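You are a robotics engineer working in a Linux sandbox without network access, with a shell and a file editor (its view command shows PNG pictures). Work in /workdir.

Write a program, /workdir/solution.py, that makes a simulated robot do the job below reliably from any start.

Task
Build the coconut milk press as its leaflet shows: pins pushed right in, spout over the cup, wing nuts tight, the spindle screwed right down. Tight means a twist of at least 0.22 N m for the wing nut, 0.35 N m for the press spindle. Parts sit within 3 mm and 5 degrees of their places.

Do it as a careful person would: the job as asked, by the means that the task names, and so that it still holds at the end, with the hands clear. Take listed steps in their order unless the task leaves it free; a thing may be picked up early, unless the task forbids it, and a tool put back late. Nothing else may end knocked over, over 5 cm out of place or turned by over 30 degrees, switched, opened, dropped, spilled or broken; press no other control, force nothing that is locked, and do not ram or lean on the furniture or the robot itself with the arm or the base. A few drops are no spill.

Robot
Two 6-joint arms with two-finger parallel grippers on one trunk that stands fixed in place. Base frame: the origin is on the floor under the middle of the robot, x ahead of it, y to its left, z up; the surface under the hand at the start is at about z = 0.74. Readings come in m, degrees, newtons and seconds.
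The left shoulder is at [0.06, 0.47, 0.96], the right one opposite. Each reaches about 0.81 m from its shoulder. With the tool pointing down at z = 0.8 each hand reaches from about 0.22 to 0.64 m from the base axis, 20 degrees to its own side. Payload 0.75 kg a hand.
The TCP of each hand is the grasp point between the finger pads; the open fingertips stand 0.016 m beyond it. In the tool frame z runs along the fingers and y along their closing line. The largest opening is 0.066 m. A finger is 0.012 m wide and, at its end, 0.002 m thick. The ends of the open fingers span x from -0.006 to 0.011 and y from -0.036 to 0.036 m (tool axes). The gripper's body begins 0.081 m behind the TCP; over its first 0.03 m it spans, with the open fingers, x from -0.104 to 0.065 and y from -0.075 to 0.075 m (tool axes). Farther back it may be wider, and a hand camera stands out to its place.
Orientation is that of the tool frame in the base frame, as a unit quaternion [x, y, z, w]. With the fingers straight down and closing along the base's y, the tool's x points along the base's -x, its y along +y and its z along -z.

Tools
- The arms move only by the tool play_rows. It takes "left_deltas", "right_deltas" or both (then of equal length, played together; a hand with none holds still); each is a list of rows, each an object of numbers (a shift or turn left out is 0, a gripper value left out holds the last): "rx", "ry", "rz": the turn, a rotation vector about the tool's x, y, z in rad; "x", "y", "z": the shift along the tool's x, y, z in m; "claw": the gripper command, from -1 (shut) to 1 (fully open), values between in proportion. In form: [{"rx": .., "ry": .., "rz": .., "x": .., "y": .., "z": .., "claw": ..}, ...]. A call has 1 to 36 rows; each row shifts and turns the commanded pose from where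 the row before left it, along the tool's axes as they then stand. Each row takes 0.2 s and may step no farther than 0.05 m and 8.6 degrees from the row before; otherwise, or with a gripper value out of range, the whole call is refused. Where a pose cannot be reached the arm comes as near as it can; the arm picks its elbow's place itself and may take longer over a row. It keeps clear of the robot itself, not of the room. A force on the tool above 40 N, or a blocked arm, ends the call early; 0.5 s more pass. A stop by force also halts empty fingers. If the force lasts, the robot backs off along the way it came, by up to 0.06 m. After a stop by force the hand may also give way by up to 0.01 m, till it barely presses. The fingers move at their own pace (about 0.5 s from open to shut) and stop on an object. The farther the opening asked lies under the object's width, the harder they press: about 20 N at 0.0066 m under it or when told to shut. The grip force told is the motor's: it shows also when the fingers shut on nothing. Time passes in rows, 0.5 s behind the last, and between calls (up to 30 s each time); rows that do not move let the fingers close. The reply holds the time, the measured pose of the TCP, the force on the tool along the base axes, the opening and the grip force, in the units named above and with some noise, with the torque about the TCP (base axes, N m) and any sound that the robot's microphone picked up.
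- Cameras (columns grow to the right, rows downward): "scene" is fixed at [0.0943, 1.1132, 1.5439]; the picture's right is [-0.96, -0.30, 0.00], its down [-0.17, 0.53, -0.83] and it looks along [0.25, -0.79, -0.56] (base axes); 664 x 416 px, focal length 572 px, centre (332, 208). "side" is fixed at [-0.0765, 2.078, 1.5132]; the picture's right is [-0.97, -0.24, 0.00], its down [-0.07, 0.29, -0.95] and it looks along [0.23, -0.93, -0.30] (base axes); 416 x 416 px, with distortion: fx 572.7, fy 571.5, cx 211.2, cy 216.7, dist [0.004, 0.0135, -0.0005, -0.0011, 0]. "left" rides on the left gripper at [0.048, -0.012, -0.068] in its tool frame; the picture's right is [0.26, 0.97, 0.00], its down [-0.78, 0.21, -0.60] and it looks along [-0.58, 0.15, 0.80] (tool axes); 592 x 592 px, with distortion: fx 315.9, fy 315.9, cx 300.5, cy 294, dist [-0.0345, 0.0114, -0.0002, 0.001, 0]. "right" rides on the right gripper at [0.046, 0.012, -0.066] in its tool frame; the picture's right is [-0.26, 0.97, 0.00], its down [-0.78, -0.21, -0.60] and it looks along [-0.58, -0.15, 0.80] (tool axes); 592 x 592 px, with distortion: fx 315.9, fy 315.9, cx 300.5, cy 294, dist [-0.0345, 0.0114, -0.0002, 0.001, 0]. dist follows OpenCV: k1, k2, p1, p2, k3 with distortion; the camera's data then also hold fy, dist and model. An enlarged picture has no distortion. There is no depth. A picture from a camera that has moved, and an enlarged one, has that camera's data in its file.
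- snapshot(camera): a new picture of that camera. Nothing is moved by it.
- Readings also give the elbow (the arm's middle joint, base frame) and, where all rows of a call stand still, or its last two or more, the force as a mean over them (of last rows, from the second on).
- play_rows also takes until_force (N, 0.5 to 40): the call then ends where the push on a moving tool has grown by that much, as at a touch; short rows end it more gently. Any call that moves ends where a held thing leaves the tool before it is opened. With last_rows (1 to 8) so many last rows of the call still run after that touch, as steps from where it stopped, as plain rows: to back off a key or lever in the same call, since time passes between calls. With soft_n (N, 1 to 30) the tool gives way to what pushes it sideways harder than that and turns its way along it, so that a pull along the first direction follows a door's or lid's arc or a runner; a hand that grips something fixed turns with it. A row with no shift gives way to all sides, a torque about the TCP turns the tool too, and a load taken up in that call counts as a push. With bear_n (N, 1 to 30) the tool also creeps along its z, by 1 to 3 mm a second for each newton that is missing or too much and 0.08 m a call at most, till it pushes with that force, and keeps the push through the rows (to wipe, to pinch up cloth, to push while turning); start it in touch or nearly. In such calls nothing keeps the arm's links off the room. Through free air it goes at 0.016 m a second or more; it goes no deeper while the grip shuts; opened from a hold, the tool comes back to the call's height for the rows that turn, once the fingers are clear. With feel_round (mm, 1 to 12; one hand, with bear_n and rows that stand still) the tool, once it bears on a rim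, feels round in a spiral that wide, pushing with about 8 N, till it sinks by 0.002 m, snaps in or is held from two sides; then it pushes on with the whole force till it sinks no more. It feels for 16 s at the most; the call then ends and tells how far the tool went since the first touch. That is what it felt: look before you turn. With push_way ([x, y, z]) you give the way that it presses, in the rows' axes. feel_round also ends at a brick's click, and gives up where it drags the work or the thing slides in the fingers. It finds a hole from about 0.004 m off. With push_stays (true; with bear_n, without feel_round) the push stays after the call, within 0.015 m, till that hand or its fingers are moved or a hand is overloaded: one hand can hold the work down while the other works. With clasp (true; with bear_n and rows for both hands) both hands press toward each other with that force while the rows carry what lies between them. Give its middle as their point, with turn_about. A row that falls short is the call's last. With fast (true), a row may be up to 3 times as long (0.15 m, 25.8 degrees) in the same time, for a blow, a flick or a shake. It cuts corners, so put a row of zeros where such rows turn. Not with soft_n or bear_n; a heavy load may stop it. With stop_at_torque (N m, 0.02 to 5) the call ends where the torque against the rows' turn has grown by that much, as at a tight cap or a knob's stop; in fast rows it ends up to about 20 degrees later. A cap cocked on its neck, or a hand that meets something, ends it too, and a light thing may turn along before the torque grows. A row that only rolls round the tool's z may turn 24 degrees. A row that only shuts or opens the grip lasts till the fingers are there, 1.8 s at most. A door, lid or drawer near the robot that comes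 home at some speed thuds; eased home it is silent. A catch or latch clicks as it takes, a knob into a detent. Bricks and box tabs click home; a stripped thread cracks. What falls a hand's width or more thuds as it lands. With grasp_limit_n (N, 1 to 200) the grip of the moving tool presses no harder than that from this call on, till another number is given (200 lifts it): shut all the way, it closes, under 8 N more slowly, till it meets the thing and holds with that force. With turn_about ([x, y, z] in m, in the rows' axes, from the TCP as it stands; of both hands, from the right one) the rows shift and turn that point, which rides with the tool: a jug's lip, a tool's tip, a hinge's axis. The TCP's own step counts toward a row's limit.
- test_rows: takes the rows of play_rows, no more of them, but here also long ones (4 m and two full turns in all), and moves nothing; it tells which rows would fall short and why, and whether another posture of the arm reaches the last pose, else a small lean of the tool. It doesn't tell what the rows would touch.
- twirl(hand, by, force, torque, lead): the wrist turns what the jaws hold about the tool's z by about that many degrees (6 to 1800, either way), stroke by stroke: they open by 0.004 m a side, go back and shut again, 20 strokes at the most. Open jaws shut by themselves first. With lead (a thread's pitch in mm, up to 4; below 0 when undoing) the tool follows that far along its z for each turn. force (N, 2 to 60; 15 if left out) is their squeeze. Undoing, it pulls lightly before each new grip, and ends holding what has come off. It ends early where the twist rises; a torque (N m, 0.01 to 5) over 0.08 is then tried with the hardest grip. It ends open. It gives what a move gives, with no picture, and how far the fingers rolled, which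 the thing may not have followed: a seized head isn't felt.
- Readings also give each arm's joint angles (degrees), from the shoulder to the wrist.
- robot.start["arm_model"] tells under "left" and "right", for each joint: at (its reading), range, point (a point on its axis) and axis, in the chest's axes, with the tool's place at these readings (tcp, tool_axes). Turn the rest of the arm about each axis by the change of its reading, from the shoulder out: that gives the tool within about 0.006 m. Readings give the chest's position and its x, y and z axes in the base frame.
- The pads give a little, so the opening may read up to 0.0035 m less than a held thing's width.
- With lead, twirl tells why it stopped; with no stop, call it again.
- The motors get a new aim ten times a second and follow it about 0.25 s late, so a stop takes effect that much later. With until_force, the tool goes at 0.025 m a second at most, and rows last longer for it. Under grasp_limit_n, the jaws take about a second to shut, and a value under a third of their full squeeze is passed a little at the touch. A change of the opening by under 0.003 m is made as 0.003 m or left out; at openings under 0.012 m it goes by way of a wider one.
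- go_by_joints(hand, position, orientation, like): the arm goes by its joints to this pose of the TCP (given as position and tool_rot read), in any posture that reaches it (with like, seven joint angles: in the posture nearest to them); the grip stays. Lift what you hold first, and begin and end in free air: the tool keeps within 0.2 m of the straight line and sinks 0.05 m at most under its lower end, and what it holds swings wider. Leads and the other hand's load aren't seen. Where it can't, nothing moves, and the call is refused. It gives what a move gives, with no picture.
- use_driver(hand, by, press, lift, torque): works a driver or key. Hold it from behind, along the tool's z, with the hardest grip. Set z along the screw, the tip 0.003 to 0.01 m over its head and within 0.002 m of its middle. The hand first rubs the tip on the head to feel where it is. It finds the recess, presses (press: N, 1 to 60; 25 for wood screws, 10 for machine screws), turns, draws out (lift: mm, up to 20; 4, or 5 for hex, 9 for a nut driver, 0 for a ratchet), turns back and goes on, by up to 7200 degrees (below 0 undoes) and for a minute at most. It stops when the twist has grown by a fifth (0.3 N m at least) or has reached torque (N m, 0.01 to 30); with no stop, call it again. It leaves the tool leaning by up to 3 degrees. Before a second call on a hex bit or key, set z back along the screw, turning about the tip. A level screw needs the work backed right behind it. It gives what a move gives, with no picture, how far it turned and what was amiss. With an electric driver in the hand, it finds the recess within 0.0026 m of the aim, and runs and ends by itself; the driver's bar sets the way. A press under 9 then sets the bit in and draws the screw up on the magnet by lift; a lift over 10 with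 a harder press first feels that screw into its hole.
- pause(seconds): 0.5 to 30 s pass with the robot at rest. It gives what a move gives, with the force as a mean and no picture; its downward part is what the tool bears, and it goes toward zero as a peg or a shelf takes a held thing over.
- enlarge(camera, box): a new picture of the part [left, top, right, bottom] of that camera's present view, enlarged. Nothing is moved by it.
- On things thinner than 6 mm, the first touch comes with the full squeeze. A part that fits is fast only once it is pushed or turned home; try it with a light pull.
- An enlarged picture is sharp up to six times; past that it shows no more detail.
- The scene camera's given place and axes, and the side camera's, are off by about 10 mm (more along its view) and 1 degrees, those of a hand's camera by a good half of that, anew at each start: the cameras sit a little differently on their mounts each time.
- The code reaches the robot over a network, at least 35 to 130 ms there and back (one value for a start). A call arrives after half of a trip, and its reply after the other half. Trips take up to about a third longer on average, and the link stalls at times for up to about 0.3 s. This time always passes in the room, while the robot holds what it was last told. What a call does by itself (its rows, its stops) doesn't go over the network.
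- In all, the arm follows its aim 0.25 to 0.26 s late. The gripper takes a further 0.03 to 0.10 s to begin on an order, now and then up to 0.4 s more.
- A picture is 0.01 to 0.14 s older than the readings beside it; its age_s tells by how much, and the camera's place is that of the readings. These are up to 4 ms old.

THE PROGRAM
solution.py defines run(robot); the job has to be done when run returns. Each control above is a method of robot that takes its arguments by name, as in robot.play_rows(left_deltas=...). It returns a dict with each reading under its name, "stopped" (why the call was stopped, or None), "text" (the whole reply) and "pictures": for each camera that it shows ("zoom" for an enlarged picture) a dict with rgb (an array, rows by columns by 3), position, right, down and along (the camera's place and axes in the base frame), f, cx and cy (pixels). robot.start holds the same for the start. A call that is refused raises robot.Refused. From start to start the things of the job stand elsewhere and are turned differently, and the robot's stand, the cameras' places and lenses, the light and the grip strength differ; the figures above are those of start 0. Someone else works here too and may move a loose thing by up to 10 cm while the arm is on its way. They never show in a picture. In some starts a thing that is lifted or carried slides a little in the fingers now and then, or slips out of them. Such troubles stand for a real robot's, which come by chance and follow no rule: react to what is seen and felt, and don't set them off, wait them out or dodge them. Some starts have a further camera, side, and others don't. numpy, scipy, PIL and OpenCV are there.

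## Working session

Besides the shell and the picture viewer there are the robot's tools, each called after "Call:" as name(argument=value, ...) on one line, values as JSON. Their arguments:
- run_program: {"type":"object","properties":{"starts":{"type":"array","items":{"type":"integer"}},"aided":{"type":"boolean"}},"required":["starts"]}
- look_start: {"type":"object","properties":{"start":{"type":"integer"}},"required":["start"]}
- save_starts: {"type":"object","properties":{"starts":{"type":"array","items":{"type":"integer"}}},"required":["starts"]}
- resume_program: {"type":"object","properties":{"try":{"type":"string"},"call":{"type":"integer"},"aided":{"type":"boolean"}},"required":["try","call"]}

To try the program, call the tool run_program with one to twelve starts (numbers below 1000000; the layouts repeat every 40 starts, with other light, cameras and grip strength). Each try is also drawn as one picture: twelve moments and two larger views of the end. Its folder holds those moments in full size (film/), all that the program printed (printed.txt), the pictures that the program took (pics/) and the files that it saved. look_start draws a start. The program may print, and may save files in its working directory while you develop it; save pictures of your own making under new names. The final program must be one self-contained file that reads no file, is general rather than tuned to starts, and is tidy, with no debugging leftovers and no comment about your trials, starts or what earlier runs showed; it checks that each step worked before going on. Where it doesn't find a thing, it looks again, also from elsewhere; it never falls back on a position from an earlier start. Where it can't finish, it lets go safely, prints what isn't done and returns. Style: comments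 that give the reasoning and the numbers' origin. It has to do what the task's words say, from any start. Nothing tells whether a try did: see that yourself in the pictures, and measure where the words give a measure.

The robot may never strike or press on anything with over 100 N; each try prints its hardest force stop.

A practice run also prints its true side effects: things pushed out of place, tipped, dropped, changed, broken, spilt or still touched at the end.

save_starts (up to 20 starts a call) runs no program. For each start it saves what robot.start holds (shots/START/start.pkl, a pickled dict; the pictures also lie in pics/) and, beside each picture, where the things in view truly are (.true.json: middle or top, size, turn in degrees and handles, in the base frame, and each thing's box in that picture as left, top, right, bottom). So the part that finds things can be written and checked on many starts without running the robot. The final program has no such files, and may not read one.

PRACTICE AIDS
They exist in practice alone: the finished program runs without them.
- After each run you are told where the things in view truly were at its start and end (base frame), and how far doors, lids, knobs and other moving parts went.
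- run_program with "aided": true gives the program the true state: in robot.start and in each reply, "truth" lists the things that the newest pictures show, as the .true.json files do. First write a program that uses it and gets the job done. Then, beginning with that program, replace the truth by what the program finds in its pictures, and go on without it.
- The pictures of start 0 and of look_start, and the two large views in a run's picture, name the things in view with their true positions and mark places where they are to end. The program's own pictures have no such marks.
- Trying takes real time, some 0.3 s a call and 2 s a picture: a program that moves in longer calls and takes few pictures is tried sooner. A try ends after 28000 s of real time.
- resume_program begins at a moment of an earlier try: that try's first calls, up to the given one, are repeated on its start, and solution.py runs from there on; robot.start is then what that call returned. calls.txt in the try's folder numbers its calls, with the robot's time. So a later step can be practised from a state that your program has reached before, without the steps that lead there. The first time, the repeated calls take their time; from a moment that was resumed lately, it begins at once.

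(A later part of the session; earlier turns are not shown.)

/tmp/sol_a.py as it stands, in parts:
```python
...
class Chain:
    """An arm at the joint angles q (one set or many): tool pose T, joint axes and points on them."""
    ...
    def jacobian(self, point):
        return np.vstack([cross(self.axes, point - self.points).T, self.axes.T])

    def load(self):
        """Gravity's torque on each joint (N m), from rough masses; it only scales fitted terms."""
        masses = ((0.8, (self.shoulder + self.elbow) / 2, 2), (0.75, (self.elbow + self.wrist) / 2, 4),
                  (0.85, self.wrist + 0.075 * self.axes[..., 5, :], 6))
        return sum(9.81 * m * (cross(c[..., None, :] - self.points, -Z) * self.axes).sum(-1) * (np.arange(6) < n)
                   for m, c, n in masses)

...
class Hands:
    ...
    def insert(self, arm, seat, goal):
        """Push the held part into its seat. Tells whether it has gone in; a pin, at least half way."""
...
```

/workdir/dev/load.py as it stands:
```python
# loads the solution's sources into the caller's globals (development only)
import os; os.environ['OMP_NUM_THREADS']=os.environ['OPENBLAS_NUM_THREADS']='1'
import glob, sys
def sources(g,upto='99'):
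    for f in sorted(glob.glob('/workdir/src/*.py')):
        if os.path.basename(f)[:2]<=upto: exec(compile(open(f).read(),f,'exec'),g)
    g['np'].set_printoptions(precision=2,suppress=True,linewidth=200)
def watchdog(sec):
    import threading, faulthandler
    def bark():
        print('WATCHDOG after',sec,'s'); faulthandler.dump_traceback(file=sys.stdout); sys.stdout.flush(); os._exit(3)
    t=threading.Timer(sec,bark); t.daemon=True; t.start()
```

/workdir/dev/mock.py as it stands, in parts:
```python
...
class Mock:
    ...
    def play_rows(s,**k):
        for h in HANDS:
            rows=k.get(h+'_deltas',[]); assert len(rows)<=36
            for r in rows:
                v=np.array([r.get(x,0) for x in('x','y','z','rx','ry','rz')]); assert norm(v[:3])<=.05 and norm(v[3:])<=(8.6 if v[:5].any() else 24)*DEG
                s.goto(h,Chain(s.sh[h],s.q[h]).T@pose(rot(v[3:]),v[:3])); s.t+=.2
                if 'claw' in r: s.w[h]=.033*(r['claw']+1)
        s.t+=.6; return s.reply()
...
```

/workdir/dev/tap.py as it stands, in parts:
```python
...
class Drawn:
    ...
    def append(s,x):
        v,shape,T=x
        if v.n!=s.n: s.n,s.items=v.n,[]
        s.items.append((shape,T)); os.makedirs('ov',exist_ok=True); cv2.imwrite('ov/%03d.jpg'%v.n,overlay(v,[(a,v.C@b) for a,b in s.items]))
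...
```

```bash
cd /workdir; cat src/80_tow.py
```

```text
# ---------------------------------------------------------------- bringing the base within reach

# The most that it takes to slide the base (N), and the point and radius of gyration of its friction.
DRAG, DRAG_CENTRE, GYRATION = 22.0, -0.025 * X, 0.095
EASY_REACH = 0.52  # level distance from a shoulder up to which the hand turns freely over the press


class Tower:
    """The nuts and the spindle have to be turned from above, which the arms can do only near the
    robot. So the empty base is first slid nearer, between the boards."""

    def __init__(self, rig, hands, planner):
        self.rig, self.hands, self.planner = rig, hands, planner
        self.base = hands.finder.base
        self.fixed = []  # parts that no hold gets out of the way
        corners = rectangle(-130, 66, -102, 102) * MM
        self.rim = np.array([[*(a + (b - a) * t), 0.004] for a, b in zip(corners, np.roll(corners, -1, 0)) for t in np.arange(16) / 16])

    def awkwardness(self, T):
        """Each screw should be within one arm's easy reach. Leaning, the hand gets about 0.1 m
        farther: that has to do for each board's arm to bring its parts to the farther socket."""
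        screws = carry(T, np.array([[0, y, 0] for y in (-POST_Y, 0, POST_Y)]) * MM)
        far = np.array([norm((screws - arm.shoulder)[:, :2], axis=1) for arm in self.rig.arms]) - EASY_REACH
        excess = np.maximum(np.r_[far.min(0), far.max(1) - 0.13], 0)
        return ((excess / 0.025) ** 2).sum() + (heading(T[:3, 0]) / (15 * DEG)) ** 2

    def course(self, handle, way):
        """The base's poses while one of its points is drawn along a straight way."""
        poses = [self.base.T]
        n = int(norm(way) / 0.025) + 1
        for _ in range(n):
            at = carry(poses[-1], handle)
            arm = (at - carry(poses[-1], DRAG_CENTRE)) * [1, 1, 0]
            poses.append(nudged(poses[-1], np.r_[way, cross(arm, way) / (GYRATION ** 2 + arm @ arm)] / n, at))
        return np.array(poses)

    def in_the_way(self, poses):
        """The things that the base would come near."""
        points = placed(poses[1:], np.column_stack([self.rim, np.zeros(len(self.rim))]))[..., :3].reshape(-1, 3)
        now = carry(self.base.T, self.rim)
        near = []
        for thing in self.rig.standing([self.base]):
            if norm(thing.middle - self.base.middle) < thing.shape.size + 0.35:
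                before, after = (thing.shape.gap(carry(inv(thing.T), np.vstack([p, p + 0.008 * Z]))).min() for p in (now, points))
                if after < min(0.03 if thing.kind in (PIN, NUT) else 0.008, before - 0.001):  # fingers need room there
                    near.append(thing)
        return near

    def clearing(self, thing, poses):
        """The plan that puts a part down well off the base's course."""
        low, high = (corner + sign * (thing.shape.size + 0.045) for corner, sign in zip(TOPS[BASE], (-1, 1)))

        def on_course(point):
            local = np.array([carry(inv(T), point)[:2] for T in poses])
            return ((local > low) & (local < high)).all(1).any()

        return self.planner.detour(self.planner.source(thing), keep_off=on_course)

    def choose(self):
        """The best pull as (cost, bite, way, poses, parts to clear away first), or None."""
        rig, base = self.rig, self.base
        boards = [t.middle[0] for t in rig.things if t.kind in (FRAME_BOARD, BASKET_BOARD)] or [base.middle[0]]
        # The boards lie about 50 mm from the table's edge, so the base's front may pass theirs by
        # 80 mm and stand safely. And the pins need room between it and the robot.
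        nearest = max(np.mean(boards) - 0.1, 0.385)
        spot = Spot(rig, base, base.T[None], 0 * Z)
        handles = {}
        for arm, usable in self.planner.usable(spot, None).items():
            for cost, bite in usable:
                handles.setdefault(tuple(bite.centre), []).append((cost, arm, bite))
        options = []
        for centre, dx, dy in itertools.product(handles, np.arange(-0.24, 0.01, 0.015), np.arange(-0.12, 0.125, 0.015)):
            poses = self.course(centre, way := np.array([dx, dy, 0]))
            if poses[-1][0, 3] > nearest and abs(heading(poses[-1][:3, 0])) < max(abs(heading(base.T[:3, 0])), 30 * DEG):
                options.append((self.awkwardness(poses[-1]) + 3 * norm(way), handles[centre], poses))
        best = (self.awkwardness(base.T) - 0.8, None, None, None, [])
        for least, holds, poses in sorted(options, key=lambda o: o[0])[:1500]:
            if least >= best[0]:
                break
            near = self.in_the_way(poses)
            for cost, arm, bite in holds if all(t.kind in PARTS and t not in self.fixed for t in near) else ():
                path = np.unwrap(arm.posture(poses @ bite.G), axis=0)
                ends = (poses[[0, -1]] @ bite.G)[:, :3, 3]
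                waist = abs(cross(ends[0] - arm.shoulder, unit(ends[1] - ends[0]))[2])  # the pull's lever about it
                cost = least + len(near) + 0.3 * (cost + strain(path).max()) + 2 * max(waist - 0.4, 0)
                if cost < best[0] and rig.room(arm.balls(path, bite.opening), [base, *near]).min() > 0.004:
                    best = (cost, arm, bite, poses, near)
        return best[1:]

    def pull(self, arm, bite, poses):
        """The soft arm would trail by some 50 mm under the friction, so it is told a force too, which
        is raised till the base slides. Where the waist is too weak for that, the arm saws to and fro
        along its own length: a sliding thing gives way to a small push from the side."""
        base = self.base
        self.hands.close_on(Plan(0, Spot(self.rig, base, base.T[None]), arm, bite, base.T))
        tools = np.array([between(a, b, k / 6) for a, b in zip(poses, poses[1:]) for k in range(6)] + [poses[-1]]) @ inv(poses[0]) @ arm.T
        way = unit(change(tools[0], tools[-1])[:3])
        # Lifting by a socket takes a quarter of the weight off the table; a low wall wants a push down.
        lift = 5 * Z if bite.width > 30 else -3 * Z
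        drag, along, stalls = DRAG / 3, 0, 0
        with contextlib.suppress(Trouble):  # if the base slips from the fingers, this pull is over
            for k in range(45):
                saw = unit((arm.T[:3, 3] - arm.shoulder) * [1, 1, 0]) * (-1) ** k * (stalls > 0)
                goal = moved(tools[min(along + 4, len(tools) - 1)], 6 * MM * saw)
                arm.press([goal] * 3, [drag * way + 12 * saw + lift] * 3)
                before, along = along, int(norm((tools - arm.T)[:, :3, 3], axis=1).argmin())
                print('   pull %d/%d drag %.0f stalls %d' % (along, len(tools), drag, stalls), (arm.T - tools[along])[:3, 3] / MM, arm.force, 'w %.1f' % (arm.width / MM))
                stalls += along <= before and (stalls > 0 or drag == DRAG)
                drag = np.clip(drag + np.interp(along - before, (0, 2, 4, 7), (3, 0, 0, -3)), 0, DRAG / 2 if stalls else DRAG)
                if along >= len(tools) - (6 if stalls else 2) or stalls > 8 or abs(arm.width / MM - bite.width) > 6:
                    break
        arm.relax()
        arm.tried = None
        base.T = moved(tools[along] @ inv(tools[0]) @ poses[0], (arm.T - tools[along])[:3, 3] * [1, 1, 0])
        arm.grip(bite.opening * MM)
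        arm.line(arm.T @ shift(z=-HOVER), step=0.012)
```

```bash
cd /workdir; cp solution.py /tmp/stub_full.py; cat > solution.py <<'E'
def run(robot):
    def show(r,tag):
        print(tag,'| stopped:',r['stopped'],'| keys',[k for k in r if not k.startswith(('left','right'))]); print('   ',r['text'][:700].replace('\n',' / '))
    # tool x is base -x: toward the robot
    r=robot.play_rows(left_deltas=[{"z":0.04}]*5); show(r,'down')
    r=robot.play_rows(left_deltas=[{"x":0.04}]*5); show(r,'toward body')
    r=robot.play_rows(left_deltas=[{"x":-0.04}]*5); show(r,'back')
    r=robot.play_rows(left_deltas=[{"z":-0.04}]*4); show(r,'up')
    r=robot.play_rows(left_deltas=[{"y":-0.04}]*7); show(r,'toward other')
    r=robot.play_rows(left_deltas=[{"y":0.04}]*7); show(r,'back')
    r=robot.play_rows(left_deltas=[{"x":-0.04}]*9); show(r,'far')
    r=robot.play_rows(left_deltas=[{"x":0.04}]*2); show(r,'back')
E
```

```text
(no output)
```

Call:
run_program(starts=[0])

```text
start 0: the program ran to its end; ended at 13 s after 8 calls; force stops 0; side effects: none; picture: runs/038_start0/film.png
truly, at the start (base frame, m): press base middle [0.502, 0.072, 0.768], turned -97.0 degrees; white milk cup middle [0.441, 0.435, 0.767], turned -168.0 degrees; drip pan middle [0.419, 0.294, 0.763], turned 19.0 degrees; press basket middle [0.61, 0.42, 0.78], turned -53.0 degrees; press plunger middle [0.58, 0.264, 0.785], turned -107.0 degrees; press post middle [0.57, -0.13, 0.831], turned -90.0 degrees; locking pin middle [0.31, -0.06, 0.747], turned 154.0 degrees; press post middle [0.57, -0.19, 0.831], turned -90.0 degrees; locking pin middle [0.315, -0.219, 0.755], turned 138.0 degrees; press crosshead middle [0.48, -0.215, 0.761], turned -90.0 degrees; wing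 nut middle [0.287, -0.287, 0.748], turned 81.0 degrees; wing nut middle [0.358, -0.303, 0.756], turned 132.0 degrees; press spindle middle [0.461, -0.351, 0.755], turned 40.0 degrees; press frame board middle [0.47, -0.215, 0.765], turned -90.0 degrees; press basket board middle [0.473, 0.353, 0.744], turned -87.0 degrees
truly, at the end (base frame, m): press base middle [0.502, 0.072, 0.768], turned -97.0 degrees; white milk cup middle [0.441, 0.435, 0.767], turned -168.0 degrees; drip pan middle [0.419, 0.294, 0.763], turned 19.0 degrees; press basket middle [0.61, 0.42, 0.78], turned -53.0 degrees; press plunger middle [0.58, 0.264, 0.785], turned -107.0 degrees; press post middle [0.57, -0.13, 0.831], turned -90.0 degrees; locking pin middle [0.31, -0.06, 0.747], turned 154.0 degrees; press post middle [0.57, -0.19, 0.831], turned -90.0 degrees; locking pin middle [0.315, -0.219, 0.755], turned 138.0 degrees; press crosshead middle [0.48, -0.215, 0.761], turned -90.0 degrees; wing nut middle [0.287, -0.287, 0.748], turned 81.0 degrees; wing nut middle [0.358, -0.303, 0.756], turned 132.0 degrees; press spindle middle [0.461, -0.351, 0.755], turned 40.0 degrees; press basket board middle [0.473, 0.353, 0.744], turned -87.0 degrees; press frame board middle [0.47, -0.215, 0.765], turned -90.0 degrees; press leaflet middle [0.802, 0.098, 0.873], turned -96.0 degrees
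eys ['stopped', 'text', 'time_s', 'chest position', 'chest axes', 'pictures']
    time_s: 9.7 / left_position: [0.3875, 0.3047, 1.0028] / left_tool_rot: [0.0, 1.0, 0.005, -0.011] / left_contact_force: [4.7, -4.0, 0.3] / left_moment: [-0.06, 0.06, 0.08] / left_grip_width: 0.0659 / left_grasp_force: 0.0 / left_joint angles: [26.7, 3.3, 0.0, 97.0, 0.1, 81.2, 26.7] / left_elbow: [0.1279, 0.4362, 1.256] / right_position: [0.3813, -0.1695, 0.9863] / right_tool_rot: [-0.002, 1.0, -0.009, -0.008] / right_contact_force: [-1.5, -1.1, -0.8] / right_moment: [0.05, -0.05, 0.06] / right_grip_width: 0.0659 / right_grasp_force: 0.0 / right_joint angles: [43.1, 17.6, 0.0, 80.5, -0.1, 83.3, 42.8] / right_elbow: [0.168, -0.3692, 1.2282] / left joints allow a turn about the tool's z of: [200.0, -140.0] / chest position: [0.000
far | stopped: None | keys ['stopped', 'text', 'time_s', 'chest position', 'chest axes', 'pictures']
    time_s: 11.9 / left_position: [0.5853, 0.3026, 1.0059] / left_tool_rot: [0.003, 1.0, 0.0, -0.004] / left_contact_force: [-0.1, 0.6, 1.8] / left_moment: [-0.01, 0.06, 0.02] / left_grip_width: 0.0659 / left_grasp_force: 0.1 / left_joint angles: [17.6, 52.4, 0.0, 16.1, 0.2, 112.0, 17.4] / left_elbow: [0.3212, 0.3869, 1.0961] / left hand out of reach, approached as far as the arm can: row 6 (row 6: the arm is stretched; short by 0.041 m and 0.0 degrees) / right_position: [0.3813, -0.1694, 0.9863] / right_tool_rot: [-0.002, 1.0, -0.009, -0.008] / right_contact_force: [-1.8, -0.5, -0.4] / right_moment: [0.06, -0.05, -0.01] / right_grip_width: 0.0659 / right_grasp_force: 0.0 / right_joint angles: [43.1, 17.6, 0.0, 80.4, -0.1, 83.
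back | stopped: None | keys ['stopped', 'text', 'time_s', 'chest position', 'chest axes', 'pictures']
    time_s: 13.2 / left_position: [0.5073, 0.3059, 0.9956] / left_tool_rot: [0.003, 1.0, 0.005, -0.017] / left_contact_force: [9.5, -4.2, 1.9] / left_moment: [0.02, 0.02, -0.05] / left_grip_width: 0.0659 / left_grasp_force: 0.0 / left_joint angles: [20.1, 25.7, 0.0, 66.1, 0.1, 90.4, 19.7] / left_elbow: [0.2331, 0.4071, 1.2038] / right_position: [0.3813, -0.1694, 0.9863] / right_tool_rot: [-0.002, 1.0, -0.009, -0.008] / right_contact_force: [-1.8, -2.3, 0.3] / right_moment: [0.02, -0.06, 0.02] / right_grip_width: 0.0659 / right_grasp_force: 0.0 / right_joint angles: [43.1, 17.6, 0.0, 80.4, -0.1, 83.3, 42.8] / right_elbow: [0.168, -0.3692, 1.2282] / left joints allow a turn about the tool's z of: [190.0, -150.0] / chest position: [0
```

```bash
cd /workdir; cat runs/038_start0/printed.txt | sed 's/left_position[^/]*\///; s/left_tool_rot[^/]*\///; s/left_contact[^/]*\///; s/left_moment[^/]*\///; s/left_gr[^/]*\///g; s/left_elbow[^/]*\///; s/right_[^/]*\///g' | cut -c1-420
```

```text
down | stopped: None | keys ['stopped', 'text', 'time_s', 'chest position', 'chest axes', 'pictures']
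    time_s: 1.6 /       left_joint angles: [52.0, 26.8, 0.0, 93.2, 0.0, 60.3, 52.1] /          left joints allow a turn about the tool's z of: [220.0, -120.0] / chest position: [0.000
toward body | stopped: None | keys ['stopped', 'text', 'time_s', 'chest position', 'chest axes', 'pictures']
    time_s: 3.0 /       left_joint angles: [70.0, 16.7, 0.0, 112.1, -0.2, 52.4, 69.6] /  left hand out of reach, approached as far as the arm can: row 4 (row 4: the arm would meet the robot's body; short by 0.012 m and 0.0 degrees) /       right_joint angles: [43.1, 17.6, 0.0, 80.5
back | stopped: None | keys ['stopped', 'text', 'time_s', 'chest position', 'chest axes', 'pictures']
    time_s: 4.7 /       left_joint angles: [47.2, 32.8, 0.0, 84.2, 0.1, 64.3, 47.2] /          left joints allow a turn about the tool's z of: [220.0, -120.0] / chest position: [
up | stopped: None | keys ['stopped', 'text', 'time_s', 'chest position', 'chest axes', 'pictures']
    time_s: 6.0 /       left_joint angles: [47.4, 27.1, 0.0, 64.8, 0.2, 90.8, 47.1] /          left joints allow a turn about the tool's z of: [220.0, -120.0] / chest position: [0.000
toward other | stopped: None | keys ['stopped', 'text', 'time_s', 'chest position', 'chest axes', 'pictures']
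    time_s: 7.4 /       left_joint angles: [53.7, 53.7, 0.0, 14.5, 0.1, 113.3, 53.2] /  left hand out of reach, approached as far as the arm can: row 3 (row 3: the arm is stretched; short by 0.029 m and 0.0 degrees) /       right_joint angles: [43.1, 17.6, 0.0, 80.5, -0.1,
back | stopped: None | keys ['stopped', 'text', 'time_s', 'chest position', 'chest axes', 'pictures']
    time_s: 9.7 /       left_joint angles: [26.7, 3.3, 0.0, 97.0, 0.1, 81.2, 26.7] /          left joints allow a turn about the tool's z of: [200.0, -140.0] / chest position: [0.000
far | stopped: None | keys ['stopped', 'text', 'time_s', 'chest position', 'chest axes', 'pictures']
    time_s: 11.9 /       left_joint angles: [17.6, 52.4, 0.0, 16.1, 0.2, 112.0, 17.4] /  left hand out of reach, approached as far as the arm can: row 6 (row 6: the arm is stretched; short by 0.041 m and 0.0 degrees) /       right_joint angles: [43.1, 17.6, 0.0, 80.4, -0.1, 83.
back | stopped: None | keys ['stopped', 'text', 'time_s', 'chest position', 'chest axes', 'pictures']
    time_s: 13.2 /       left_joint angles: [20.1, 25.7, 0.0, 66.1, 0.1, 90.4, 19.7] /          left joints allow a turn about the tool's z of: [190.0, -150.0] / chest position: [0
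```

```bash
cd /workdir/dev; export OMP_NUM_THREADS=1; cat > /tmp/reg.py <<'E'
import sys; sys.path.insert(0,'/workdir/dev')
from tap import *
import glob
np.set_printoptions(precision=3,suppress=True,linewidth=200)
rows=[]
for f in sorted(glob.glob('/workdir/runs/03[57]_start*/data.pkl')):
    d=pickle.load(open(f,'rb')); run=f.split('/')[3]
    for k,side in enumerate((1,-1)):
        sh=np.array([.06,.47*side,.96]); 
        for c,m,arms in d:
            if m!='play_rows': continue
            aim,q,F,M=arms[k]; ch=Chain(sh,q); J=ch.jacobian(ch.T[:3,3])
            rows.append((run,k,c,aim-q,J.T@np.r_[F,M],ch.load(),q))
pickle.dump(rows,open('/tmp/rows.pkl','wb'))
E=np.array([r[3] for r in rows])/DEG; tau=np.array([r[4] for r in rows]); L=np.array([r[5] for r in rows])
res=np.zeros_like(E)
for j in range(6):
    A=np.column_stack([tau[:,j],L[:,j],np.ones(len(E))]); w=np.abs(E[:,j])<8
    for it in range(8):
        x=np.linalg.lstsq(A[w],E[w,j],rcond=None)[0]; r=E[:,j]-A@x; s=1.48*np.median(np.abs(r)); w=np.abs(r)<3*s
    res[:,j]=r; print(j,x,'K',-1/x[0]/DEG,'sd',s,'pct',np.percentile(np.abs(r),[90,97,99]))
pickle.dump(res,open('/tmp/res.pkl','wb'))
E
python /tmp/reg.py
```

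```text
0 [-0.343  0.    -0.009] K 167.1158224749511 sd 0.33706599717487506 pct [0.685 1.881 3.266]
1 [-0.248 -0.106 -0.398] K 231.45485724921392 sd 0.5990241270368065 pct [1.05  1.642 4.837]
2 [-0.242 -0.135  0.021] K 237.14664175818768 sd 0.4459006583774257 pct [0.938 1.701 7.304]
3 [-0.749 -0.993  0.036] K 76.5333414246276 sd 0.32489540975258 pct [0.679 1.31  2.402]
4 [-0.087 -0.61  -0.026] K 657.1704606462395 sd 0.3326060204382565 pct [0.673 1.161 3.281]
5 [-2.942  0.    -0.038] K 19.477371601879717 sd 0.38041781047551515 pct [0.753 1.405 6.884]
```

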